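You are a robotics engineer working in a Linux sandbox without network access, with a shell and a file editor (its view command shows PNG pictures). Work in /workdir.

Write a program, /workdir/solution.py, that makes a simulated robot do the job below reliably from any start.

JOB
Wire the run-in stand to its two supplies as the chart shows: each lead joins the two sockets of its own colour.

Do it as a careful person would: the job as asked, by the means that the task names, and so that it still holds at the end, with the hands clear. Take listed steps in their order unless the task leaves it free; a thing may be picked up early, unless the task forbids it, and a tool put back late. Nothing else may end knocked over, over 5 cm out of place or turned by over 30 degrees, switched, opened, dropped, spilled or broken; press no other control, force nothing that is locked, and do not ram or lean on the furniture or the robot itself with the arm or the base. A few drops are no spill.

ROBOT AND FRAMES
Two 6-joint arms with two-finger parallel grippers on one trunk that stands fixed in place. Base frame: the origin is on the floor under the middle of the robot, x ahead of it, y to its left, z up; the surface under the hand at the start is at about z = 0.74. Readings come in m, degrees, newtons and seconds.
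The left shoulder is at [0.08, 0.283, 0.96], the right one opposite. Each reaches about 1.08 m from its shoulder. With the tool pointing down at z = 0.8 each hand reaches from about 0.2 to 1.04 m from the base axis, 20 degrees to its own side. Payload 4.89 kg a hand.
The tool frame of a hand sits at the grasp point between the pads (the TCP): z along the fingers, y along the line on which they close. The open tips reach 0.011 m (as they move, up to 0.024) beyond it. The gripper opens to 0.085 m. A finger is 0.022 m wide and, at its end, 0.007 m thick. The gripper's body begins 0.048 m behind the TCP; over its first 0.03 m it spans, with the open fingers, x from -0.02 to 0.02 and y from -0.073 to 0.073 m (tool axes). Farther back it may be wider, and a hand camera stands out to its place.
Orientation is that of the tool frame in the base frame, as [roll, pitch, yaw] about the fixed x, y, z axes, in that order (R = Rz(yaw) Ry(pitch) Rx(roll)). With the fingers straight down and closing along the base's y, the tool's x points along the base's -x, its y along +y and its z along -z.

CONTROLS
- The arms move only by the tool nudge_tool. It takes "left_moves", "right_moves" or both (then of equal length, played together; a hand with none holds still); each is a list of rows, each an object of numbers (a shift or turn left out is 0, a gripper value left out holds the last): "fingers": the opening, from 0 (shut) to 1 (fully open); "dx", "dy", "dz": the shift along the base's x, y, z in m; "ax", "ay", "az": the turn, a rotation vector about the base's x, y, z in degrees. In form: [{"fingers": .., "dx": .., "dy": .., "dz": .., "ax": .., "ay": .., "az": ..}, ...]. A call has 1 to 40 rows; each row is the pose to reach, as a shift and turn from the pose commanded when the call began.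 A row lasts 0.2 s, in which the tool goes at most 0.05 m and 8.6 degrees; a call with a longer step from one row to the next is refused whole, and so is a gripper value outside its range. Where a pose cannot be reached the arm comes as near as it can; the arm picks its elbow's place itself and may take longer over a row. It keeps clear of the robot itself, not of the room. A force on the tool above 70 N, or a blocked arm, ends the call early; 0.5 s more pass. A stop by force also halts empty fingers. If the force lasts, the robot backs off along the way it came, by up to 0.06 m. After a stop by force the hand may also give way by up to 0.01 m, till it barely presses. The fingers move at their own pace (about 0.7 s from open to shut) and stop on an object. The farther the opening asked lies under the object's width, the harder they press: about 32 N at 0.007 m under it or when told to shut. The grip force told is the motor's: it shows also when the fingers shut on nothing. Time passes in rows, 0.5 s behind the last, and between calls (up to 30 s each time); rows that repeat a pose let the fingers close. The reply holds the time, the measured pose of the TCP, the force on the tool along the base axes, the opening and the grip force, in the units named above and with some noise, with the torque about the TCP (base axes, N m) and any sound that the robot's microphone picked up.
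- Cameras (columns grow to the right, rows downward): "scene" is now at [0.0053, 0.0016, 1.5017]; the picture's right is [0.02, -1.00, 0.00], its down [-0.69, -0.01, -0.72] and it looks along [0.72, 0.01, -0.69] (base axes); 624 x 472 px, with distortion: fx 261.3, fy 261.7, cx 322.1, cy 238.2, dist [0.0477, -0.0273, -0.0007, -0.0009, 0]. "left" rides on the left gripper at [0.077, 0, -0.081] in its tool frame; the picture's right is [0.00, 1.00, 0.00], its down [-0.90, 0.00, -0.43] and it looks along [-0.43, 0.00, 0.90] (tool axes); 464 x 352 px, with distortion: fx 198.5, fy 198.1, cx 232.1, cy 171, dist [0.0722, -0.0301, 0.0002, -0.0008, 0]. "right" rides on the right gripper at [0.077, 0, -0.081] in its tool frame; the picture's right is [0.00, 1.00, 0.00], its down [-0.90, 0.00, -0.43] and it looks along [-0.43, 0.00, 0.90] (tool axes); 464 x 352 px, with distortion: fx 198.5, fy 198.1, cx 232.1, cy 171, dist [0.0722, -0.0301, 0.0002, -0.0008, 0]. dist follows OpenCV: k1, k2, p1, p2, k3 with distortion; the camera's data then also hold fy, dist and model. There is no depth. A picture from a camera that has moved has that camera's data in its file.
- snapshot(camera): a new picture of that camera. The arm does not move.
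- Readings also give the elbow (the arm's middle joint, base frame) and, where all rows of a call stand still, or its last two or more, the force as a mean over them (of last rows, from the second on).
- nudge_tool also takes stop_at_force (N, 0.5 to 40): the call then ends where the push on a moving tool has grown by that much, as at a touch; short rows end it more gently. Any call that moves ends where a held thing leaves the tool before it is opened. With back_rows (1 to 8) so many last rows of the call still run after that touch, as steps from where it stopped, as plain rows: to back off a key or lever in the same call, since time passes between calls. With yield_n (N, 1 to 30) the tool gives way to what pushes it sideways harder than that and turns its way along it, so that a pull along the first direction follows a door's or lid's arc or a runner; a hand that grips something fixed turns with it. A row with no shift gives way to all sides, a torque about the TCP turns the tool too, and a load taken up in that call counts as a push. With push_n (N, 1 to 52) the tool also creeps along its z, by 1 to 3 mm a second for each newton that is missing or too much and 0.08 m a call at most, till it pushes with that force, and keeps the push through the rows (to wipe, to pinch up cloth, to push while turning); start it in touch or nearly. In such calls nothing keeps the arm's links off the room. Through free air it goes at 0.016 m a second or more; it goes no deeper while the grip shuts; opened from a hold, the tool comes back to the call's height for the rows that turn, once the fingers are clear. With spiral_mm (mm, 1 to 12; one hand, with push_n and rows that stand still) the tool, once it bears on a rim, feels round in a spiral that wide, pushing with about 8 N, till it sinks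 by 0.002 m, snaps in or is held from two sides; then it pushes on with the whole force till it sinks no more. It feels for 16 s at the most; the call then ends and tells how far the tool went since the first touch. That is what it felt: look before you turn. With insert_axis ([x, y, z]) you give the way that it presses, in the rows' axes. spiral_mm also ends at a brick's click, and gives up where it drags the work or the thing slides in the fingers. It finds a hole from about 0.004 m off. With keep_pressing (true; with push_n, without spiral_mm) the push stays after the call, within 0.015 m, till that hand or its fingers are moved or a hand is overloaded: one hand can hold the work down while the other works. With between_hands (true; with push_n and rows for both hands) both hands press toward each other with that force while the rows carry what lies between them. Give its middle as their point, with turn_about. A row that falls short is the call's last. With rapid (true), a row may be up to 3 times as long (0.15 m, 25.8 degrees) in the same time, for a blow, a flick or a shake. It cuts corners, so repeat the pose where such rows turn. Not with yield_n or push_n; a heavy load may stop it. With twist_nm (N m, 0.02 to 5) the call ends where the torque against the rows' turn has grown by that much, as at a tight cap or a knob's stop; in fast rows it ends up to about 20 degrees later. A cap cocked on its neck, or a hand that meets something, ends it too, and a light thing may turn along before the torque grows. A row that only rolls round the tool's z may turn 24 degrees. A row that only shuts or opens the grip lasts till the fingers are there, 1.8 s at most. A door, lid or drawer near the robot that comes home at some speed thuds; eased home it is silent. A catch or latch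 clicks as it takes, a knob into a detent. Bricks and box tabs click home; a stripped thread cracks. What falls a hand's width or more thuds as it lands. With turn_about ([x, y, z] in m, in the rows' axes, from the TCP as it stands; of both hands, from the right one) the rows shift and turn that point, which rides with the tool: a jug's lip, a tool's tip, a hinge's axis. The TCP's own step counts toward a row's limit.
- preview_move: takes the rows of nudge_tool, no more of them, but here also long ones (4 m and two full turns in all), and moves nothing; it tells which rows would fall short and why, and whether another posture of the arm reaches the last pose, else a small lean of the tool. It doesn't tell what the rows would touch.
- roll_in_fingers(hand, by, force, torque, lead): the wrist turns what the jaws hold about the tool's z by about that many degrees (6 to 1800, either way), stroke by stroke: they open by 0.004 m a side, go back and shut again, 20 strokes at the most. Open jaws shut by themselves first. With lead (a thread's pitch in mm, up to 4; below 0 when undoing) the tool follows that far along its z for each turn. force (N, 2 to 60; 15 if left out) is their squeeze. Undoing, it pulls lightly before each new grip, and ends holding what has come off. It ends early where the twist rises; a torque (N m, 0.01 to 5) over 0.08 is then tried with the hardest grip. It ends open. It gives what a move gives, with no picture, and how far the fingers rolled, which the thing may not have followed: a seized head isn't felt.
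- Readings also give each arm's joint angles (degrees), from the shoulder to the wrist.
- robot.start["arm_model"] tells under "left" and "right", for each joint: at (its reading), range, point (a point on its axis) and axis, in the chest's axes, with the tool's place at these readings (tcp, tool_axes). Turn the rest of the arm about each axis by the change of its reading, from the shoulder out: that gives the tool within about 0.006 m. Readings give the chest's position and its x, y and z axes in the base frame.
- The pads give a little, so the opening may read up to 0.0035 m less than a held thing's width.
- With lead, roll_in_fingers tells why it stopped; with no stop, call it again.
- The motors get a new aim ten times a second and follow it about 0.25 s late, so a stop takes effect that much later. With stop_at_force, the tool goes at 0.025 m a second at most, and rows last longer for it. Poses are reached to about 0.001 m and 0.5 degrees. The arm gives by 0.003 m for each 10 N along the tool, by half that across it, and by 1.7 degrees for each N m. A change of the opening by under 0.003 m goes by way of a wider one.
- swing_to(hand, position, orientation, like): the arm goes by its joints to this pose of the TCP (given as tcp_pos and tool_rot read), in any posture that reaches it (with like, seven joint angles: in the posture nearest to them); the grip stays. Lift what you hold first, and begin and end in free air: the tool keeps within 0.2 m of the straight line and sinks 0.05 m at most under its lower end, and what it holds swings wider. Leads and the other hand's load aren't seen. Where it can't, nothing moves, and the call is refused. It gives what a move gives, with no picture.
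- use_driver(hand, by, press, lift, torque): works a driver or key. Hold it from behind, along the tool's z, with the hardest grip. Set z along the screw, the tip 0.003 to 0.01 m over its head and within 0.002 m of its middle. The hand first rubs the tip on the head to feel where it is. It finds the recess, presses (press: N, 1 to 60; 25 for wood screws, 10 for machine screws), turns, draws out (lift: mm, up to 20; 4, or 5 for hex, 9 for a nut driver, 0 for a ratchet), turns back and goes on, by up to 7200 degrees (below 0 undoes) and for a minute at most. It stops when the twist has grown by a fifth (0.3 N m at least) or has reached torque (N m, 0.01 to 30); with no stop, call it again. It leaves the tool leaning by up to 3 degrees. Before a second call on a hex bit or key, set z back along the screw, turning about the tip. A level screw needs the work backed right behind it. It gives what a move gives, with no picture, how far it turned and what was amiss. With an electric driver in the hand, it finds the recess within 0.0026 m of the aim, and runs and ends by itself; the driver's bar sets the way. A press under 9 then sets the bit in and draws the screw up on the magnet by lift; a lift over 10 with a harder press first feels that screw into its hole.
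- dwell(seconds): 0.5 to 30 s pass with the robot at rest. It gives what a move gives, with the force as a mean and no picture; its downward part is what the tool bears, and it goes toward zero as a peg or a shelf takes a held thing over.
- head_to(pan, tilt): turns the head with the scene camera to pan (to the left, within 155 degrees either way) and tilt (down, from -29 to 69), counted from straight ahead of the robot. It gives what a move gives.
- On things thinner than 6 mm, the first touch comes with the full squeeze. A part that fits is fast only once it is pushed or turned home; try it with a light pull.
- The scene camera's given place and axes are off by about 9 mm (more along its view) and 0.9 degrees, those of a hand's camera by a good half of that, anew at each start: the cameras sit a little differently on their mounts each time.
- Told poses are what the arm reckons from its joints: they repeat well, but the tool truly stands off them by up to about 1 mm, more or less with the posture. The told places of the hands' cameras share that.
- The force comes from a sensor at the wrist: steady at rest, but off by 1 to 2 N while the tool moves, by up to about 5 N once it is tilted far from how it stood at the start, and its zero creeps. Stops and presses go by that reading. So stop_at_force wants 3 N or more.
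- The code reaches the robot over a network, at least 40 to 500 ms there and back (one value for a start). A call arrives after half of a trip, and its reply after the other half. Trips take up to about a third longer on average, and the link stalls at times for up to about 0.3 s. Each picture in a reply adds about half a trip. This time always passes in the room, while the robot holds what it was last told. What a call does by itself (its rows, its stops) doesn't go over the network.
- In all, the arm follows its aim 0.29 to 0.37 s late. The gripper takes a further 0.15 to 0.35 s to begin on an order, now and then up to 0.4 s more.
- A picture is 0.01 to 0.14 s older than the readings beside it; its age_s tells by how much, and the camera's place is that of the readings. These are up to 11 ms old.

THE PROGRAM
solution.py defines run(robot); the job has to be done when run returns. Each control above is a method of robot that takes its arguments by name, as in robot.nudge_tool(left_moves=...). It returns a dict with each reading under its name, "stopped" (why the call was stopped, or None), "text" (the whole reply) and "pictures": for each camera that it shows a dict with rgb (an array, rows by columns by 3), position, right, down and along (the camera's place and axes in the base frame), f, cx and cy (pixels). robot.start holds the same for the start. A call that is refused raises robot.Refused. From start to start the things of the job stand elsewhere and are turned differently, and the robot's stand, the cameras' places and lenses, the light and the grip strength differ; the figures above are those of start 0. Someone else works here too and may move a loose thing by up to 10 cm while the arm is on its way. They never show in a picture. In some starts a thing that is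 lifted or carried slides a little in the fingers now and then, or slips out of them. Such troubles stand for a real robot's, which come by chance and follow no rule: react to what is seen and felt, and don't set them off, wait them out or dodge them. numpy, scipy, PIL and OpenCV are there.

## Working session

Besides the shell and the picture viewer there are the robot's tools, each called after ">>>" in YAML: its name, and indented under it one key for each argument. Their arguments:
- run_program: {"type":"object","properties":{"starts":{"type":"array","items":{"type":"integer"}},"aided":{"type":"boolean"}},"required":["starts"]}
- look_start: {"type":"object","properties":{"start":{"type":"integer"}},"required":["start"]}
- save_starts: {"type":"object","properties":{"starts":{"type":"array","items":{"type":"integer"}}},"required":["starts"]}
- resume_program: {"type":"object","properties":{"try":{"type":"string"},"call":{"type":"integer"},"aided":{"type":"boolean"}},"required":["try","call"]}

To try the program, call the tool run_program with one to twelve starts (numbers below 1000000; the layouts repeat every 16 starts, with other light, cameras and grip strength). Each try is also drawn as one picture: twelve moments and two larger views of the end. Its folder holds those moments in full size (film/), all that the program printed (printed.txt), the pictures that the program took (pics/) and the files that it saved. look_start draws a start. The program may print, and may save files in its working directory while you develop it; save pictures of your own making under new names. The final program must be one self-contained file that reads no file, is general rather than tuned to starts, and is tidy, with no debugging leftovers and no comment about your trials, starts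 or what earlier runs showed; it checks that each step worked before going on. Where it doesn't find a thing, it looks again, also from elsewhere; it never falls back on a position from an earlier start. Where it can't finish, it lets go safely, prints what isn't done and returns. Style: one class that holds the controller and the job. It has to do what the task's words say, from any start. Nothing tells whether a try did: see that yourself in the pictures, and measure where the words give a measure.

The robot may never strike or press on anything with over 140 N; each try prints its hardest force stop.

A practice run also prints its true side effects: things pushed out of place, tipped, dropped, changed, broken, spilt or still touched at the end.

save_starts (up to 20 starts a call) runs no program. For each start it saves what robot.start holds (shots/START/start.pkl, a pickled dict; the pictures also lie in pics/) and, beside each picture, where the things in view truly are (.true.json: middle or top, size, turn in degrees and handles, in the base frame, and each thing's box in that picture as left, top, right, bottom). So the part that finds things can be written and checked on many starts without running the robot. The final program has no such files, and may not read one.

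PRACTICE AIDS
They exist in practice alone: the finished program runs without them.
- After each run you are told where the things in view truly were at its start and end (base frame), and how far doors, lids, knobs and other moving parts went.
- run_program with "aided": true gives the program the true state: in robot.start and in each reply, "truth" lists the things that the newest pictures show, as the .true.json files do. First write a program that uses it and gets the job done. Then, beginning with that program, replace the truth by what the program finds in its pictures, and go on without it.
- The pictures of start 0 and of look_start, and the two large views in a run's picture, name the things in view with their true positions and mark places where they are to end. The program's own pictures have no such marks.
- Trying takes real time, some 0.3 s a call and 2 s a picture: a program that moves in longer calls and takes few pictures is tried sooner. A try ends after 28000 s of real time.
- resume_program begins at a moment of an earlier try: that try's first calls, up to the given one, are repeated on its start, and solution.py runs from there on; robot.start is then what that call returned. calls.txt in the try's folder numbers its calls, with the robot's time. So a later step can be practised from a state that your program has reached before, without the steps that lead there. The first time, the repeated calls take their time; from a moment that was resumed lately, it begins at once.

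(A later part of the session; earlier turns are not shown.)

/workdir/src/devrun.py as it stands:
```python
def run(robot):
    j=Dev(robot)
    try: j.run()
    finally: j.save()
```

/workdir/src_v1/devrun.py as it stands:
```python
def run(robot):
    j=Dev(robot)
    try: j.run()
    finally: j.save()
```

>>> run_program:
  starts: [21,29,41,23,19,26,18,30]

```text
start 21: the program ran to its end; ended at 782 s after 411 calls; force stops 0; side effects: none; picture: runs/012_start21/film.png
truly, at the start (base frame, m): green lead middle [0.685, 0.194, 0.742]; green plug middle [0.808, 0.213, 0.746], turned -92.0 degrees; green plug middle [0.806, 0.165, 0.746], turned -92.0 degrees; red lead middle [0.62, 0.055, 0.742]; red plug middle [0.733, 0.107, 0.746], turned -76.0 degrees; red plug middle [0.744, 0.06, 0.746], turned -76.0 degrees; yellow lead middle [0.733, 0.003, 0.742]; yellow plug middle [0.856, 0.025, 0.746], turned -91.0 degrees; yellow plug middle [0.855, -0.023, 0.746], turned -91.0 degrees; blue lead middle [0.666, -0.068, 0.742]; blue plug middle [0.787, -0.093, 0.746], turned -91.0 degrees; purple lead middle [0.648, -0.175, 0.744]; purple plug middle [0.772, -0.155, 0.746], turned -90.0 degrees; purple plug middle [0.768, -0.205, 0.746], turned -95.0 degrees; white lead middle [0.658, -0.243, 0.742]; white plug middle [0.777, -0.278, 0.746], turned -110.0 degrees
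truly, at the end (base frame, m): green lead middle [0.798, 0.009, 0.761]; green plug middle [0.892, -0.1, 0.782], turned -90.0 degrees; green plug middle [0.878, 0.129, 0.782], turned -85.0 degrees; red lead middle [0.768, 0.088, 0.759]; red plug middle [0.875, 0.169, 0.782], turned -86.0 degrees; red plug middle [0.892, 0.026, 0.782], turned -90.0 degrees; yellow lead middle [0.775, 0.092, 0.763]; yellow plug middle [0.872, 0.209, 0.782], turned -85.0 degrees; yellow plug middle [0.892, -0.016, 0.782], turned -90.0 degrees; blue lead middle [0.782, 0.011, 0.764]; blue plug middle [0.892, -0.058, 0.782], turned -90.0 degrees; blue plug middle [0.881, 0.089, 0.782], turned -86.0 degrees; purple lead middle [0.782, -0.288, 0.76]; purple plug middle [0.876, -0.376, 0.782], turned -104.0 degrees; purple plug middle [0.892, -0.226, 0.782], turned -90.0 degrees; white lead middle [0.792, -0.238, 0.765]
real 1479 cpu 60 sim 782.3 wired 14

start 29: the program ran to its end; ended at 977 s after 510 calls; force stops 0; side effects: none; picture: runs/012_start29/film.png
truly, at the start (base frame, m): green lead middle [0.59, 0.351, 0.744]; green plug middle [0.71, 0.383, 0.746], turned -89.0 degrees; green plug middle [0.715, 0.332, 0.746], turned -89.0 degrees; red lead middle [0.654, 0.319, 0.743]; red plug middle [0.766, 0.267, 0.746], turned -125.0 degrees; red plug middle [0.739, 0.227, 0.746], turned -123.0 degrees; yellow lead middle [0.622, 0.071, 0.745]; yellow plug middle [0.714, 0.154, 0.746], turned -60.0 degrees; yellow plug middle [0.74, 0.114, 0.746], turned -59.0 degrees; blue lead middle [0.682, 0.049, 0.744]; blue plug middle [0.806, 0.075, 0.746], turned -89.0 degrees; blue plug middle [0.801, 0.026, 0.746], turned -89.0 degrees; purple lead middle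 [0.638, 0.019, 0.744]; purple plug middle [0.758, -0.01, 0.746], turned -112.0 degrees; purple plug middle [0.739, -0.054, 0.746], turned -113.0 degrees; white lead middle [0.622, -0.178, 0.744]
truly, at the end (base frame, m): green lead middle [0.757, 0.167, 0.763]; green plug middle [0.842, 0.05, 0.782], turned -90.0 degrees; green plug middle [0.843, 0.285, 0.782], turned -90.0 degrees; red lead middle [0.728, 0.239, 0.759]; red plug middle [0.843, 0.325, 0.782], turned -90.0 degrees; red plug middle [0.842, 0.176, 0.782], turned -90.0 degrees; yellow lead middle [0.741, 0.248, 0.767]; yellow plug middle [0.842, 0.134, 0.782], turned -90.0 degrees; yellow plug middle [0.843, 0.365, 0.782], turned -90.0 degrees; blue lead middle [0.745, 0.18, 0.768]; blue plug middle [0.843, 0.245, 0.782], turned 90.0 degrees; blue plug middle [0.842, 0.092, 0.782], turned 90.0 degrees; purple lead middle [0.739, -0.155, 0.762]; purple plug middle [0.843, -0.225, 0.782], turned -90.0 degrees; purple plug middle [0.842, -0.076, 0.782], turned -90.0 degrees; white lead middle [0.747, -0.091, 0.764]
real 1812 cpu 86 sim 976.6 wired 14

start 41: the program ran to its end; ended at 842 s after 430 calls; force stops 0; side effects: none; picture: runs/012_start41/film.png
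truly, at the start (base frame, m): green lead middle [0.608, 0.362, 0.743]; green plug middle [0.728, 0.391, 0.746], turned -87.0 degrees; green plug middle [0.731, 0.343, 0.746], turned -88.0 degrees; red lead middle [0.703, 0.344, 0.742]; red plug middle [0.821, 0.384, 0.746], turned -82.0 degrees; red plug middle [0.827, 0.336, 0.746], turned -82.0 degrees; yellow lead middle [0.688, 0.172, 0.743]; yellow plug middle [0.802, 0.222, 0.746], turned -77.0 degrees; yellow plug middle [0.811, 0.175, 0.746], turned -77.0 degrees; blue lead middle [0.695, 0.111, 0.743]; blue plug middle [0.816, 0.138, 0.746], turned -88.0 degrees; blue plug middle [0.819, 0.09, 0.746], turned -87.0 degrees; purple lead middle [0.717, -0.044, 0.742]; purple plug middle [0.823, 0.021, 0.746], turned -70.0 degrees; purple plug middle [0.84, -0.024, 0.746], turned -70.0 degrees; white lead middle [0.662, -0.124, 0.744]
truly, at the end (base frame, m): green lead middle [0.806, 0.215, 0.767]; green plug middle [0.892, 0.1, 0.782], turned -90.0 degrees; green plug middle [0.886, 0.335, 0.782], turned -156.0 degrees; red lead middle [0.773, 0.284, 0.76]; red plug middle [0.882, 0.375, 0.782], turned -84.0 degrees; red plug middle [0.892, 0.226, 0.782], turned -90.0 degrees; yellow lead middle [0.794, 0.296, 0.765]; yellow plug middle [0.892, 0.184, 0.782], turned -90.0 degrees; yellow plug middle [0.877, 0.415, 0.782], turned -83.0 degrees; blue lead middle [0.789, 0.206, 0.761]; blue plug middle [0.892, 0.142, 0.782], turned -90.0 degrees; blue plug middle [0.89, 0.295, 0.782], turned -84.0 degrees; purple lead middle [0.771, -0.082, 0.761]; purple plug middle [0.854, -0.166, 0.782], turned -97.0 degrees; purple plug middle [0.892, -0.026, 0.782], turned -90.0 degrees; white lead middle [0.78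, -0.024, 0.763]
real 1550 cpu 66 sim 842.1 wired 14

start 23: the program ran to its end; ended at 1560 s after 803 calls; force stops 0; side effects: none; picture: runs/012_start23/film.png
truly, at the start (base frame, m): green lead middle [0.649, 0.39, 0.742]; green plug middle [0.773, 0.403, 0.746], turned -95.0 degrees; green plug middle [0.769, 0.355, 0.746], turned -95.0 degrees; red lead middle [0.607, 0.263, 0.743]; red plug middle [0.732, 0.28, 0.746], turned -92.0 degrees; red plug middle [0.725, 0.239, 0.746], turned -96.0 degrees; yellow lead middle [0.628, 0.22, 0.743]; yellow plug middle [0.747, 0.18, 0.746], turned -115.0 degrees; yellow plug middle [0.72, 0.14, 0.746], turned -125.0 degrees; blue lead middle [0.604, -0.004, 0.742]; blue plug middle [0.71, 0.062, 0.746], turned -69.0 degrees; blue plug middle [0.724, 0.017, 0.746], turned -72.0 degrees; purple lead middle [0.581, -0.05, 0.744]; purple plug middle [0.7, -0.022, 0.746], turned -82.0 degrees; purple plug middle [0.707, -0.071, 0.746], turned -91.0 degrees; white lead middle [0.586, -0.113, 0.742]
truly, at the end (base frame, m): green lead middle [0.754, 0.168, 0.762]; green plug middle [0.842, 0.05, 0.782], turned -90.0 degrees; green plug middle [0.842, 0.285, 0.782], turned -90.0 degrees; red lead middle [0.741, 0.251, 0.763]; red plug middle [0.842, 0.176, 0.782], turned -90.0 degrees; red plug middle [0.842, 0.325, 0.782], turned -90.0 degrees; yellow lead middle [0.743, 0.256, 0.768]; yellow plug middle [0.842, 0.134, 0.782], turned -90.0 degrees; yellow plug middle [0.842, 0.365, 0.782], turned -90.0 degrees; blue lead middle [0.739, 0.169, 0.763]; blue plug middle [0.842, 0.092, 0.782], turned -90.0 degrees; blue plug middle [0.842, 0.245, 0.782], turned -90.0 degrees; purple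 lead middle [0.724, -0.145, 0.765]; purple plug middle [0.808, -0.221, 0.782], turned -92.0 degrees; purple plug middle [0.842, -0.076, 0.782], turned -90.0 degrees; white lead middle [0.648, -0.294, 0.744]
real 2902 cpu 142 sim 1559.6 wired 12

start 19: the program ran to its end; ended at 970 s after 494 calls; force stops 0; side effects: none; picture: runs/012_start19/film.png
truly, at the start (base frame, m): green lead middle [0.655, 0.24, 0.742]; green plug middle [0.773, 0.278, 0.746], turned -83.0 degrees; green plug middle [0.779, 0.23, 0.746], turned -83.0 degrees; red lead middle [0.644, 0.111, 0.742]; red plug middle [0.752, 0.174, 0.746], turned -71.0 degrees; red plug middle [0.767, 0.128, 0.746], turned -71.0 degrees; yellow lead middle [0.61, -0.011, 0.743]; yellow plug middle [0.707, 0.067, 0.746], turned -62.0 degrees; yellow plug middle [0.728, 0.024, 0.746], turned -64.0 degrees; blue lead middle [0.689, 0.034, 0.746]; blue plug middle [0.812, 0.052, 0.746], turned -96.0 degrees; blue plug middle [0.807, 0.004, 0.746], turned -95.0 degrees; purple lead middle [0.678, -0.07, 0.742]; purple plug middle [0.795, -0.1, 0.746], turned -116.0 degrees; purple plug middle [0.78, -0.146, 0.746], turned -116.0 degrees; white lead middle [0.571, -0.204, 0.743]
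truly, at the end (base frame, m): green lead middle [0.754, 0.061, 0.763]; green plug middle [0.842, -0.05, 0.782], turned -90.0 degrees; green plug middle [0.843, 0.179, 0.782], turned -79.0 degrees; red lead middle [0.735, 0.135, 0.761]; red plug middle [0.842, 0.076, 0.782], turned -90.0 degrees; red plug middle [0.836, 0.218, 0.782], turned -80.0 degrees; yellow lead middle [0.745, 0.139, 0.764]; yellow plug middle [0.842, 0.034, 0.782], turned -90.0 degrees; yellow plug middle [0.828, 0.258, 0.782], turned -79.0 degrees; blue lead middle [0.752, 0.085, 0.767]; blue plug middle [0.842, -0.008, 0.782], turned -90.0 degrees; blue plug middle [0.85, 0.14, 0.782], turned -80.0 degrees; purple lead middle [0.738, -0.229, 0.767]; purple plug middle [0.842, -0.176, 0.782], turned -90.0 degrees; white lead middle [0.728, -0.179, 0.758]; white plug middle [0.842, -0.092, 0.782], turned -90.0 degrees
real 1850 cpu 86 sim 970.1 wired 14

start 26: the program ran to its end; ended at 839 s after 407 calls; force stops 0; side effects: none; picture: runs/012_start26/film.png
truly, at the start (base frame, m): green lead middle [0.619, 0.352, 0.743]; green plug middle [0.738, 0.389, 0.746], turned -85.0 degrees; green plug middle [0.742, 0.341, 0.746], turned -86.0 degrees; red lead middle [0.617, 0.281, 0.744]; red plug middle [0.741, 0.268, 0.746], turned -104.0 degrees; red plug middle [0.726, 0.222, 0.746], turned -109.0 degrees; yellow lead middle [0.63, 0.119, 0.742]; yellow plug middle [0.747, 0.161, 0.746], turned -81.0 degrees; yellow plug middle [0.754, 0.113, 0.746], turned -81.0 degrees; blue lead middle [0.547, 0.005, 0.744]; blue plug middle [0.652, 0.072, 0.746], turned -69.0 degrees; blue plug middle [0.669, 0.027, 0.746], turned -70.0 degrees; purple lead middle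 [0.619, 0.011, 0.746]; purple plug middle [0.738, -0.018, 0.746], turned -116.0 degrees; purple plug middle [0.717, -0.062, 0.746], turned -116.0 degrees; white lead middle [0.567, -0.092, 0.744]
truly, at the end (base frame, m): green lead middle [0.689, 0.187, 0.77]; green plug middle [0.792, 0.05, 0.782], turned -91.0 degrees; green plug middle [0.776, 0.291, 0.782], turned -93.0 degrees; red lead middle [0.679, 0.253, 0.763]; red plug middle [0.792, 0.176, 0.782], turned -90.0 degrees; red plug middle [0.778, 0.331, 0.782], turned -93.0 degrees; yellow lead middle [0.686, 0.238, 0.761]; yellow plug middle [0.78, 0.37, 0.782], turned -92.0 degrees; yellow plug middle [0.792, 0.134, 0.782], turned -90.0 degrees; blue lead middle [0.668, 0.176, 0.763]; blue plug middle [0.774, 0.251, 0.782], turned -93.0 degrees; blue plug middle [0.792, 0.092, 0.782], turned -90.0 degrees; purple lead middle [0.696, -0.16, 0.765]; purple plug middle [0.79, -0.234, 0.782], turned -86.0 degrees; purple plug middle [0.792, -0.076, 0.782], turned -90.0 degrees; white lead middle [0.696, -0.093, 0.767]
real 1577 cpu 63 sim 839.3 wired 14

start 18: the program ran to its end; ended at 1067 s after 604 calls; force stops 0; side effects: none; picture: runs/012_start18/film.png
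truly, at the start (base frame, m): green lead middle [0.522, 0.162, 0.742]; green plug middle [0.641, 0.198, 0.746], turned -89.0 degrees; green plug middle [0.645, 0.15, 0.746], turned -85.0 degrees; red lead middle [0.615, 0.201, 0.743]; red plug middle [0.743, 0.203, 0.746], turned -101.0 degrees; red plug middle [0.726, 0.157, 0.746], turned -90.0 degrees; yellow lead middle [0.622, 0.03, 0.742]; yellow plug middle [0.727, 0.097, 0.746], turned -68.0 degrees; yellow plug middle [0.743, 0.052, 0.746], turned -70.0 degrees; blue lead middle [0.612, -0.042, 0.755]; blue plug middle [0.732, -0.015, 0.746], turned -86.0 degrees; blue plug middle [0.733, -0.063, 0.746], turned -94.0 degrees; purple lead middle [0.601, -0.129, 0.742]; purple plug middle [0.724, -0.114, 0.746], turned -94.0 degrees; purple plug middle [0.721, -0.162, 0.746], turned -94.0 degrees; white lead middle [0.524, -0.251, 0.742]
truly, at the end (base frame, m): green lead middle [0.711, 0.067, 0.765]; green plug middle [0.792, -0.05, 0.782], turned -90.0 degrees; green plug middle [0.798, 0.187, 0.782], turned -86.0 degrees; red lead middle [0.699, 0.125, 0.768]; red plug middle [0.796, 0.227, 0.782], turned -86.0 degrees; red plug middle [0.792, 0.076, 0.782], turned -90.0 degrees; yellow lead middle [0.727, 0.147, 0.781]; yellow plug middle [0.792, 0.034, 0.782], turned 90.0 degrees; yellow plug middle [0.793, 0.267, 0.782], turned 94.0 degrees; blue lead middle [0.695, 0.07, 0.762]; blue plug middle [0.792, -0.008, 0.782], turned -73.0 degrees; blue plug middle [0.801, 0.147, 0.782], turned -86.0 degrees; purple lead middle [0.687, -0.251, 0.762]; purple plug middle [0.792, -0.176, 0.782], turned -90.0 degrees; white lead middle [0.696, -0.193, 0.764]; white plug middle [0.792, -0.288, 0.782],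 turned -99.0 degrees
real 2233 cpu 106 sim 1067.3 wired 14

start 30: the program ran to its end; ended at 1038 s after 475 calls; force stops 0; side effects: none; picture: runs/012_start30/film.png
truly, at the start (base frame, m): green lead middle [0.523, 0.199, 0.741]; green plug middle [0.647, 0.196, 0.746], turned -102.0 degrees; green plug middle [0.637, 0.149, 0.746], turned -102.0 degrees; red lead middle [0.656, 0.097, 0.743]; red plug middle [0.767, 0.16, 0.746], turned -67.0 degrees; red plug middle [0.775, 0.116, 0.746], turned -75.0 degrees; yellow lead middle [0.662, 0.038, 0.743]; yellow plug middle [0.784, 0.063, 0.746], turned -89.0 degrees; yellow plug middle [0.784, 0.014, 0.746], turned -92.0 degrees; blue lead middle [0.646, -0.055, 0.742]; blue plug middle [0.768, -0.03, 0.746], turned -89.0 degrees; blue plug middle [0.769, -0.078, 0.746], turned -89.0 degrees; purple lead middle [0.642, -0.192, 0.742]; purple plug middle [0.742, -0.119, 0.746], turned -65.0 degrees; purple plug middle [0.763, -0.163, 0.746], turned -65.0 degrees; white lead middle [0.606, -0.277, 0.742]
truly, at the end (base frame, m): green lead middle [0.733, 0.057, 0.761]; green plug middle [0.837, 0.18, 0.782], turned -73.0 degrees; green plug middle [0.842, -0.05, 0.782], turned -90.0 degrees; red lead middle [0.732, 0.126, 0.762]; red plug middle [0.842, 0.076, 0.782], turned -90.0 degrees; red plug middle [0.826, 0.218, 0.782], turned -73.0 degrees; yellow lead middle [0.733, 0.136, 0.768]; yellow plug middle [0.842, 0.034, 0.782], turned -90.0 degrees; yellow plug middle [0.815, 0.257, 0.782], turned -73.0 degrees; blue lead middle [0.745, 0.055, 0.761]; blue plug middle [0.842, -0.008, 0.782], turned -90.0 degrees; blue plug middle [0.849, 0.141, 0.782], turned -73.0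 degrees; purple lead middle [0.744, -0.255, 0.762]; white lead middle [0.751, -0.191, 0.764]; white plug middle [0.842, -0.092, 0.782], turned -90.0 degrees; orange lead middle [0.738, -0.192, 0.761]
real 1892 cpu 78 sim 1037.8 wired 14
```

```bash
cd /workdir && ls && wc -l src/*.py && cat mk.sh && cat ev.py && cat src/00_head.py
```

```text
base.py
ev.py
lib.py
mk.sh
mock.py
mont.py
off.py
pics
runs
sh.py
shots
show.py
solution.py
src
src_v1
start0
tmp
tr.sh
   71 src/00_head.py
  116 src/10_geom.py
  202 src/20_sockets.py
  189 src/30_leads.py
  115 src/35_tangle.py
  403 src/40_job.py
   52 src/dev.py
    4 src/devrun.py
   15 src/exp1.py
 1167 total
#!/bin/bash
# mk.sh [runfile]: builds the development program
cd /workdir
{ cat src/[0-9]*.py; echo; echo "TRACED='$(cat src/traced.txt)'.split()"; cat src/dev.py; cat ${1:-src/devrun.py}; } > solution.py
python3 -c "import ast;ast.parse(open('solution.py').read())"
# ev.py RUN : events only
import sys,re
for run in sys.argv[1:]:
    print('==',run);n='';line=[]
    for l in open(f'runs/{run}/trace.txt'):
        l=l.strip();m=re.match(r'#(\d+) (\w+)',l)
        if m:
            n=m[1]
            x=re.search(r'gap (\S+) (.+)',l)
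            if x:
                t=x[2]
                t=re.sub(r'stopped in row \d+ \(\w+ hand\): the force on the tool changed by as much as was asked.*','F',t)
                if t=='F' and m[2]=='grip_cable': continue
                if t.startswith('heard: snap F'): continue
                line.append(f'{{#{n} {m[2]} {t[:70]}}}')
            continue
        m=re.match(r'(\w+) (\[.*?\]) -> (.*)',l)
        if not m: continue
        f,a,r=m.groups()
        if f=='rate':
            c=re.match(r'<colour=(\w+)',r)[1];ab=re.findall(r"'(\w+)'",re.search(r'above=(\S.*?) loose',r)[1]);tr=re.search(r'troubles=\[(.*?)\]',r)[1].replace('None','').strip()
            line.append(f"{c[:3]}{r.count('misfit')}{'<'+','.join(x[:3] for x in ab) if ab else ''}{'('+tr+')' if tr else ''}")
        elif f=='hindrance':
            if r!='None' and not(0): hl=r
        elif f=='pick':
            if r=='None': line.append(f'PICKFAIL#{n}')
            else: line.append('pick:'+re.search(r'colour=(\w+)',r)[1][:3]+re.search(r' yaw=(-?\d+)',r)[1])
        elif f=='held_offset':
            line.append('off'+(str([round(float(x)*1000,1) for x in r.strip('[]').split()]).replace(' ','') if r!='None' else 'None'))
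        elif f in('insert','carry','survey') :
            if r!='True': line.append(f.upper()+'FAIL')
        else:
            line.append(f"{f}{a if f=='tug' else ''}:{r[:40]}#{n}")
            if f in('plug_in','lay_aside','draw_out','reseat','free_end'): print(' ',*line);line=[]
    print(' ',*line)
"""Wires the run-in stand to its two supplies: each lead joins the two sockets of its colour."""
from types import SimpleNamespace

import cv2
import numpy as np
from scipy import ndimage
from scipy.optimize import least_squares, linear_sum_assignment
from scipy.sparse.csgraph import dijkstra, minimum_spanning_tree
from scipy.spatial.distance import cdist
from scipy.spatial.transform import Rotation

UP = np.array([0.0, 0.0, 1.0])
SIDE = {"left": 1, "right": -1}

# Colours of the leads and rings, as multiples of the mat's red, green and blue.
COLOURS = {
    "red": (1.75, 0.36, 0.38), "orange": (2.10, 0.85, 0.35), "yellow": (1.95, 1.26, 0.35),
    "green": (0.42, 1.00, 0.62), "blue": (0.40, 0.68, 1.50), "purple": (1.16, 0.48, 1.42),
    "white": (2.00, 1.60, 1.88),
}
MAT_TINT = np.array([0.787, 1.0, 0.812])

# The equipment (m).
TABLE_GUESS = 0.74
CELL = 0.0015
LOOP_LENGTH = 0.24
CABLE_RADIUS = 0.0018
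SOCKET_HEIGHT, RING_RADIUS = 0.042, 0.0158
SUPPLY_SOCKETS = {"left": 4, "right": 3}
STAND_SOCKETS = 7
BOX_MARGIN, BOX_DEPTH, BOX_HEIGHT = 0.024, 0.14, 0.103

# A plug as (distance ahead of the body's front, radius) along its axis.
PLUG_RADIUS, BARREL = 0.006, 0.0105
BODY = ((0.0, 0.006), (-0.021, 0.006), (-0.026, 0.0042))
SLEEVE = ((-0.026, 0.0036), (-0.0355, 0.0025))
TAIL = ((-0.0355, 0.0018), (-0.042, 0.0018))
PIN = ((BARREL, 0.003), (0.0, 0.003))

# The gripper (m).
FINGER_TIP = 0.0243
CAMERA = np.array([0.077, 0.0, -0.081])
STRADDLE = 0.021

# The arm (m): its shoulder, the wrist's distance behind the fingers, and how far apart the two may get.
SHOULDER, WRIST, REACH = np.array([0.06, 0.42, 0.96]), 0.242, 0.9

# The hold on a plug: the tool's lean in degrees, and its place ahead, left and up from the body's front.
TILT = 10
HOLD = np.array([-0.0201, 0.0, 0.0241])
CARRY_HEIGHT = 0.07

TRIES_PER_LEAD = 9


class Patcher:
    """Controller of both arms, and the wiring job."""

    def __init__(self, robot):
        self.robot = robot
        self.now = robot.start
        self.mount = {hand: np.zeros(6) for hand in SIDE}
        self.table = {hand: TABLE_GUESS for hand in SIDE}
        self.boxes = {}
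        self.sockets = []
        self.bench = None
        self.tries = dict.fromkeys(COLOURS, 0)
        self.laid = dict.fromkeys(COLOURS, 0)
        self.balked = set()
        self.working = None
```

```bash
cd /workdir && cat src/10_geom.py src/20_sockets.py
```

```text
    # ---------------------------------------------------------------- geometry

    @staticmethod
    def axes(yaw, pitch=0.0):
        """Rows: ahead, to the left and up, for a heading and a rise in degrees."""
        return Rotation.from_euler("ZY", [yaw, -pitch], degrees=True).as_matrix().T

    @staticmethod
    def attitude(yaw, tilt, roll=0.0):
        """Tool axes with the fingers down, their tips leaning ahead by tilt and the camera behind."""
        return Rotation.from_euler("ZYX", [yaw, -tilt, roll], degrees=True).as_matrix() @ np.diag([-1.0, 1.0, -1.0])

    @staticmethod
    def spin(axis, angle):
        return Rotation.from_rotvec(axis * angle, degrees=True).as_matrix()

    @staticmethod
    def distort(view, xy):
        k1, k2, p1, p2, k3 = view.dist
        x, y = xy[..., 0], xy[..., 1]
        r2 = np.minimum(x * x + y * y, 2.6)
        gain = 1 + r2 * (k1 + r2 * (k2 + r2 * k3))
        return np.stack([x * gain + 2 * p1 * x * y + p2 * (r2 + 2 * x * x),
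                         y * gain + 2 * p2 * x * y + p1 * (r2 + 2 * y * y)], -1)

    def project(self, view, points):
        local = (points - view.eye) @ view.frame
        xy = np.clip(local[..., :2] / np.maximum(local[..., 2:], 1e-3), -8, 8)
        return self.distort(view, xy) * view.focus + view.centre

    def unproject(self, view, pixels, height):
        """Where the rays of these pixels meet a level plane; far away for rays that don't."""
        seen = (pixels - view.centre) / view.focus
        xy = seen.copy()
        for _ in range(6):
            xy += seen - self.distort(view, xy)
        rays = np.concatenate([xy, np.ones_like(xy[..., :1])], -1) @ view.frame.T
        return view.eye + rays * (view.eye[2] - height) / np.maximum(-rays[..., 2:], 1e-3)

    def sample(self, view, image, points, outside=0.0):
        """Values of an image of this view at points of the room."""
        pixels = np.moveaxis(self.project(view, points)[..., ::-1], -1, 0)
        layers = [ndimage.map_coordinates(layer, pixels, order=1, cval=outside)
                  for layer in np.moveaxis(np.atleast_3d(image), -1, 0)]
        return np.stack(layers, -1) if image.ndim == 3 else layers[0]

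    # ---------------------------------------------------------------- controller

    def pose(self, hand):
        turn = Rotation.from_euler("xyz", self.now[hand + "_tool_rot"], degrees=True)
        return np.array(self.now[hand + "_tcp_pos"]), turn.as_matrix()

    def force(self, hand):
        return np.array(self.now.get(hand + "_mean force", self.now[hand + "_contact_force"]))

    @staticmethod
    def bearing(hand, place):
        """The heading from a hand's shoulder to a place."""
        x, y, _ = place - SHOULDER * (1, SIDE[hand], 1)
        return np.degrees(np.arctan2(y, x))

    @staticmethod
    def overreach(hand, place, turn):
        """By how much this pose would stretch the arm too far."""
        return max(np.linalg.norm(place - WRIST * turn[:, 2] - SHOULDER * (1, SIDE[hand], 1)) - REACH, 0)

    def nudge(self, hand, steps, gap=None, **options):
        """Plays rows of shift and turn; tells whether they ran to their end."""
        rows = [dict(zip(("dx", "dy", "dz", "ax", "ay", "az"), map(float, step))) for step in steps]
        if gap is not None:
            for row in rows:
                row["fingers"] = gap / 0.085
        self.now = self.robot.nudge_tool(**{hand + "_moves": rows}, **options)
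        return not self.now["stopped"]

    def shift(self, hand, by, gap=None, step=0.01, **options):
        count = int(np.clip(np.ceil(np.linalg.norm(by) / step), 1, 38))
        shares = np.minimum(np.arange(1, count + 3) / count, 1)
        return self.nudge(hand, np.outer(shares, np.r_[by, 0, 0, 0]), gap, **options)

    def travel(self, hand, *poses, gap=None, step=0.04, **options):
        """Goes through these poses in straight lines; tells whether it got to the last."""
        way = []
        place, turn = self.pose(hand)
        for goal, goal_turn in poses:
            spin = Rotation.from_matrix(goal_turn @ turn.T).as_rotvec()
            count = int(np.ceil(max(np.linalg.norm(goal - place) / step, np.degrees(np.linalg.norm(spin)) / 7, 0.1)))
            way += [(place + (goal - place) * s, Rotation.from_rotvec(spin * s).as_matrix() @ turn)
                    for s in np.arange(1, count + 1) / count]
            place, turn = goal, goal_turn
        for first in range(0, len(way), 20):
            here, here_turn = self.pose(hand)
            steps = [np.r_[p - here, Rotation.from_matrix(r @ here_turn.T).as_rotvec(degrees=True)]
                     for p, r in way[first:first + 20]]
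            if not self.nudge(hand, steps + steps[-1:] * 2, gap, **options):
                return False
        return np.linalg.norm(self.pose(hand)[0] - place) < 0.004

    def look(self, hand):
        picture = self.robot.snapshot(camera=hand)["pictures"][hand]
        told = Rotation.from_matrix(np.stack([picture[k] for k in ("right", "down", "along")], 1))
        view = SimpleNamespace(
            hand=hand, rgb=np.asarray(picture["rgb"], np.float32), tool=self.pose(hand),
            gap=self.now[hand + "_finger_gap"], told=(np.array(picture["position"]), told.as_matrix()),
            focus=np.array([picture["f"], picture.get("fy", picture["f"])]),
            centre=np.array([picture["cx"], picture["cy"]]), dist=picture.get("dist", np.zeros(5)))
        return self.mounted(view, self.mount[hand])

    @staticmethod
    def mounted(view, mount):
        """Corrects the camera's told place by the shift and turn that it has on its mount."""
        eye, frame = view.told
        view.eye = eye + frame @ mount[:3]
        view.frame = frame @ Rotation.from_rotvec(mount[3:]).as_matrix()
        return view

    # ---------------------------------------------------------------- sockets

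    def circles(self, yaw, radii, count):
        """Offsets of points on circles in an upright face with this heading."""
        angles = np.arange(count) * 2 * np.pi / count
        rim = np.outer(np.cos(angles), self.axes(yaw)[1]) + np.outer(np.sin(angles), UP)
        return np.multiply.outer(radii, rim)

    def find_rings(self, view):
        """Evenly coloured discs of a ring's size with a dark hole in the middle."""
        value = view.rgb.max(2)
        dent = np.max([ndimage.gaussian_filter(value, 2 * s) - ndimage.gaussian_filter(value, s) for s in (0.8, 1.5, 3)], 0)
        holes = np.argwhere((dent == ndimage.maximum_filter(dent, 5)) & (dent > 4))[:, ::-1].astype(float)
        places = self.unproject(view, holes, self.table[view.hand] + SOCKET_HEIGHT)
        places = places[(np.linalg.norm(places - view.eye, axis=1) < 0.7) & (places[:, 0] > view.eye[0])]
        headings = (-25, 0, 25)
        scores = []
        for yaw in headings:
            seen = self.sample(view, view.rgb, places[:, None, None] + self.circles(yaw, [0, 0.008, 0.011, 0.019], 24))
            colour = np.median(seen[:, 1:3], (1, 2))
            off = np.linalg.norm(seen - colour[:, None, None], axis=-1)
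            contrast = np.minimum(np.percentile(off[:, 3], 15, 1), 2 * (colour.max(1) - seen[:, 0, 0].max(1)))
            scores.append(contrast / (np.percentile(off[:, 1:3], 90, (1, 2)) + 4))
        rings = []
        for i in np.argsort(-np.max(scores, 0)):
            if np.max(scores, 0)[i] > 1.5 and all(np.linalg.norm(places[i] - r.place) > 0.02 for r in rings):
                ring = self.centre_ring(view, places[i], headings[np.argmax(scores, 0)[i]])
                if ring:
                    rings.append(ring)
        return rings

    def centre_ring(self, view, place, yaw):
        """Fits a ring's outline; None unless it is all there and of the right size."""
        radii = np.linspace(0.010, 0.0205, 36)
        angles = np.arange(48) * 2 * np.pi / 48
        waves = np.stack([np.ones(48)] + [f(k * angles) for k in (1, 2) for f in (np.cos, np.sin)], 1)
        for _ in range(3):
            seen = self.sample(view, view.rgb, place + self.circles(yaw, radii, 48))
            inner, outer = seen[:4].mean(0), seen[-4:].mean(0)
            share = ((seen - outer) * (inner - outer)).sum(-1) / (((inner - outer) ** 2).sum(-1) + 1e-6)
            edge = radii[0] + np.clip(share, -0.2, 1.2).mean(0) * np.ptp(radii)
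            fit = np.linalg.lstsq(waves, edge, rcond=None)[0]
            place = place + fit[1] * self.axes(yaw)[1] + fit[2] * UP
        if np.std(edge - waves @ fit) > 0.0004 or not 0.0135 < fit[0] < 0.018:
            return None
        pixel = self.project(view, place)
        return SimpleNamespace(view=view, pixel=pixel, rgb=np.median(inner, 0),
                               place=self.unproject(view, pixel, self.table[view.hand] + SOCKET_HEIGHT))

    def ring_rows(self, hand, rings):
        """Sorts sightings into sockets, and these into the hand's supply and the stand, left to right."""
        groups = []
        for ring in sorted(rings, key=lambda r: np.linalg.norm(r.place - r.view.eye)):
            near = [g for g in groups if abs(g[0].place[1] - ring.place[1]) < 0.018
                    and abs(g[0].place[0] - ring.place[0]) < 0.03]
            if near:
                near[0].append(ring)
            else:
                groups.append([ring])
        rows, last = [], None
        for group in sorted(groups, key=lambda g: -g[0].place[1]):
            place = np.median([r.place for r in group], 0)
            if last is None or np.linalg.norm(place - last) > 0.053:
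                rows.append([])
            rows[-1].append(group)
            last = place
        rows = [row for row in rows if len(row) > 1][::SIDE[hand]]
        for supply, stand in zip(rows, rows[1:]):
            if (len(supply), len(stand)) == (SUPPLY_SOCKETS[hand], STAND_SOCKETS):
                return supply, stand
        return None

    def row_places(self, row, count):
        """The sockets of a row given as middle, heading and spacing, left to right."""
        return row[:3] - np.outer((np.arange(count) - (count - 1) / 2) * row[4], self.axes(row[3])[1])

    def adjust(self, hand, rows):
        """Solves for the camera's mount and both rows at once; gives the rows and the typical miss in pixels."""
        guess = [self.mount[hand]]
        for row in rows:
            places = np.array([group[0].place for group in row])
            span = places[0] - places[-1]
            guess.append(np.r_[places.mean(0), np.degrees(np.arctan2(-span[0], span[1])),
                               np.linalg.norm(span) / (len(row) - 1)])
        views = list({id(r.view): r.view for row in rows for group in row for r in group}.values())

        def misses(x):
            for view in views:
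                self.mounted(view, x[:6])
            out = [self.project(ring.view, place) - ring.pixel
                   for row, params in zip(rows, x[6:].reshape(2, 5))
                   for group, place in zip(row, self.row_places(params, len(row))) for ring in group]
            return np.r_[np.ravel(out), x[:3] * 20, x[3:6] * 10]

        fit = least_squares(misses, np.concatenate(guess), x_scale="jac", loss="soft_l1", f_scale=0.3)
        return fit.x[:6], fit.x[6:].reshape(2, 5), np.median(np.abs(fit.fun))

    def survey(self, hand):
        """Finds the sockets of the stand and of this hand's supply, and calibrates the hand's camera on them."""
        rings, rows = [], None
        for x, y in ((0.55, 0.12), (0.62, 0.22), (0.62, 0.02), (0.45, 0.12), (0.7, 0.3), (0.7, -0.05)):
            spot = np.array([x, y * SIDE[hand], self.table[hand] + 0.19])
            self.travel(hand, (spot, self.attitude(0, 42)), gap=0.085)
            rings += self.find_rings(self.look(hand))
            rows = self.ring_rows(hand, rings)
            if rows:
                break
        else:
            return False
        places = np.array([group[0].place for row in rows for group in row])
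        middle = places.mean(0)
        span = rows[1][0][0].place - rows[1][-1][0].place
        heading = np.degrees(np.arctan2(-span[0], span[1]))
        for swing, tilt, roll, reach, aside in ((-30, 20, 0, 0.18, 0), (0, 25, 22, 0.16, 0), (30, 20, 0, 0.18, 0),
                                                (0, 0, 0, 0.17, -0.06), (0, 25, -22, 0.16, 0),
                                                (0, 42, 0, 0.17, 0.06)):
            turn = self.attitude(heading + swing, tilt, roll)
            spot = middle + aside * self.axes(heading)[1] - turn @ np.array([-0.43, 0, 0.9]) * reach + 0.03 * UP
            self.travel(hand, (spot, turn))
            rings += self.find_rings(self.look(hand))
        rows = self.ring_rows(hand, rings)
        if not rows:
            return False
        mount, fitted, miss = self.adjust(hand, rows)
        if miss > 0.3:
            return False
        self.mount[hand] = mount
        self.table[hand] = fitted[:, 2].mean() - SOCKET_HEIGHT
        self.note_sockets(hand, rows, fitted)
        return True

    def note_sockets(self, hand, rows, fitted):
        """Names the rings' colours; the hand takes those of its supply and their partners on the stand."""
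        names = list(COLOURS)
        wanted = np.array(list(COLOURS.values())) * MAT_TINT
        wanted /= wanted.sum(1, keepdims=True)
        seen = [np.array([np.median([r.rgb for r in group], 0) for group in row]) for row in rows]
        white = seen[1][np.argmax(seen[1].min(1))]
        mine = None
        for name, colours, row in zip((hand, "stand"), seen, fitted):
            tints = colours / white
            tints /= tints.sum(1, keepdims=True)
            found = [names[k] for k in linear_sum_assignment(((tints[:, None] - wanted) ** 2).sum(-1))[1]]
            mine = mine or found
            self.boxes[name] = SimpleNamespace(place=row[:3], yaw=row[3], spacing=row[4], colours=found,
                                               half=(len(found) - 1) / 2 * row[4] + BOX_MARGIN)
            self.sockets += [SimpleNamespace(hand=hand, colour=colour, place=place, yaw=row[3], box=name,
                                             wired=False, doubted=False)
                             for colour, place in zip(found, self.row_places(row, len(found))) if colour in mine]


    def ring_match(self, view, box, moves, slack):
        """How well the rings' upper edges show where these moves (ahead, left, turn) would put a box."""
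        angles = np.radians(np.arange(-30, 211, 15))
        rim = np.multiply.outer([RING_RADIUS - slack, RING_RADIUS + slack], np.c_[np.cos(angles), np.sin(angles)])
        turns = np.radians(box.yaw + moves[:, 2])
        left = np.c_[-np.sin(turns), np.cos(turns), 0 * turns][:, None, None]
        middles = (box.place + moves[:, :2] @ self.axes(box.yaw)[:2])[:, None, None]
        scores = []
        for k, colour in enumerate(box.colours):
            across = ((len(box.colours) - 1) / 2 - k) * box.spacing
            layers = np.dstack([view.ratio, np.where(view.fingers, np.nan, view.colours[colour])])
            seen = self.sample(view, layers, middles + (across + rim[..., :1]) * left + rim[..., 1:] * UP, np.nan)
            inner, outer = seen[:, 0], seen[:, 1]
            edge = np.linalg.norm((inner - outer)[..., :3], axis=-1) / np.linalg.norm(np.array(COLOURS[colour]) - 0.5)
            scores.append(np.nan_to_num(edge * np.clip((inner - outer)[..., 3] / 0.3, 0, 1)).mean(1))
        return np.sum(scores, 0)

    def box_move(self, view, box, reach):
        """The move within this reach that best explains a box's rings, and how many rings' worth bear it out."""
        best = np.zeros(3)
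        for span, step, turn, slack in ((reach, 0.004, 8, 0.004), (0.005, 0.001, 3, 0.002), (0.0012, 0.0003, 0.7, 0.0012)):
            shifts = np.arange(-span, span + step / 2, step)
            moves = best + np.stack(np.meshgrid(shifts, shifts, np.arange(-3, 4) * turn), -1).reshape(-1, 3)
            scores = self.ring_match(view, box, moves, slack)
            best = moves[scores.argmax()]
        return best, scores.max()

    def follow_box(self, view, name):
        """Takes note if a box no longer stands where it stood."""
        box = self.boxes[name]
        move, score = self.box_move(view, box, 0.12)
        stayed = self.ring_match(view, box, np.zeros((1, 3)), 0.0012)[0]
        if score < max(1.6 * stayed, 0.1 * len(box.colours)):
            return
        place, yaw = box.place + move[:2] @ self.axes(box.yaw)[:2], box.yaw + move[2]
        for socket in self.sockets:
            if socket.box == name:
                socket.place = place + (socket.place - box.place) @ self.axes(box.yaw).T @ self.axes(yaw)
                socket.yaw += move[2]
                socket.doubted = False
        box.place, box.yaw = place, yaw

    def find_hole(self, view, socket):
        """How far to the left of its known place a socket's hole shows; None if it doesn't show."""
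        steps = np.arange(-0.005, 0.0051, 0.00025)
        across = np.stack(np.meshgrid(steps, steps, indexing="ij"), -1).reshape(-1, 2)
        places = socket.place + across @ self.axes(socket.yaw)[1:]
        rings = self.circles(socket.yaw, [0.0005, 0.0015, 0.0045, 0.005], 16)
        seen = self.sample(view, view.rgb.max(2), places[:, None, None] + rings)
        contrast = np.percentile(seen[:, 2:], 25, (1, 2)) - seen[:, :2].mean((1, 2))
        return across[contrast.argmax(), 0] if contrast.max() > 12 else None
```

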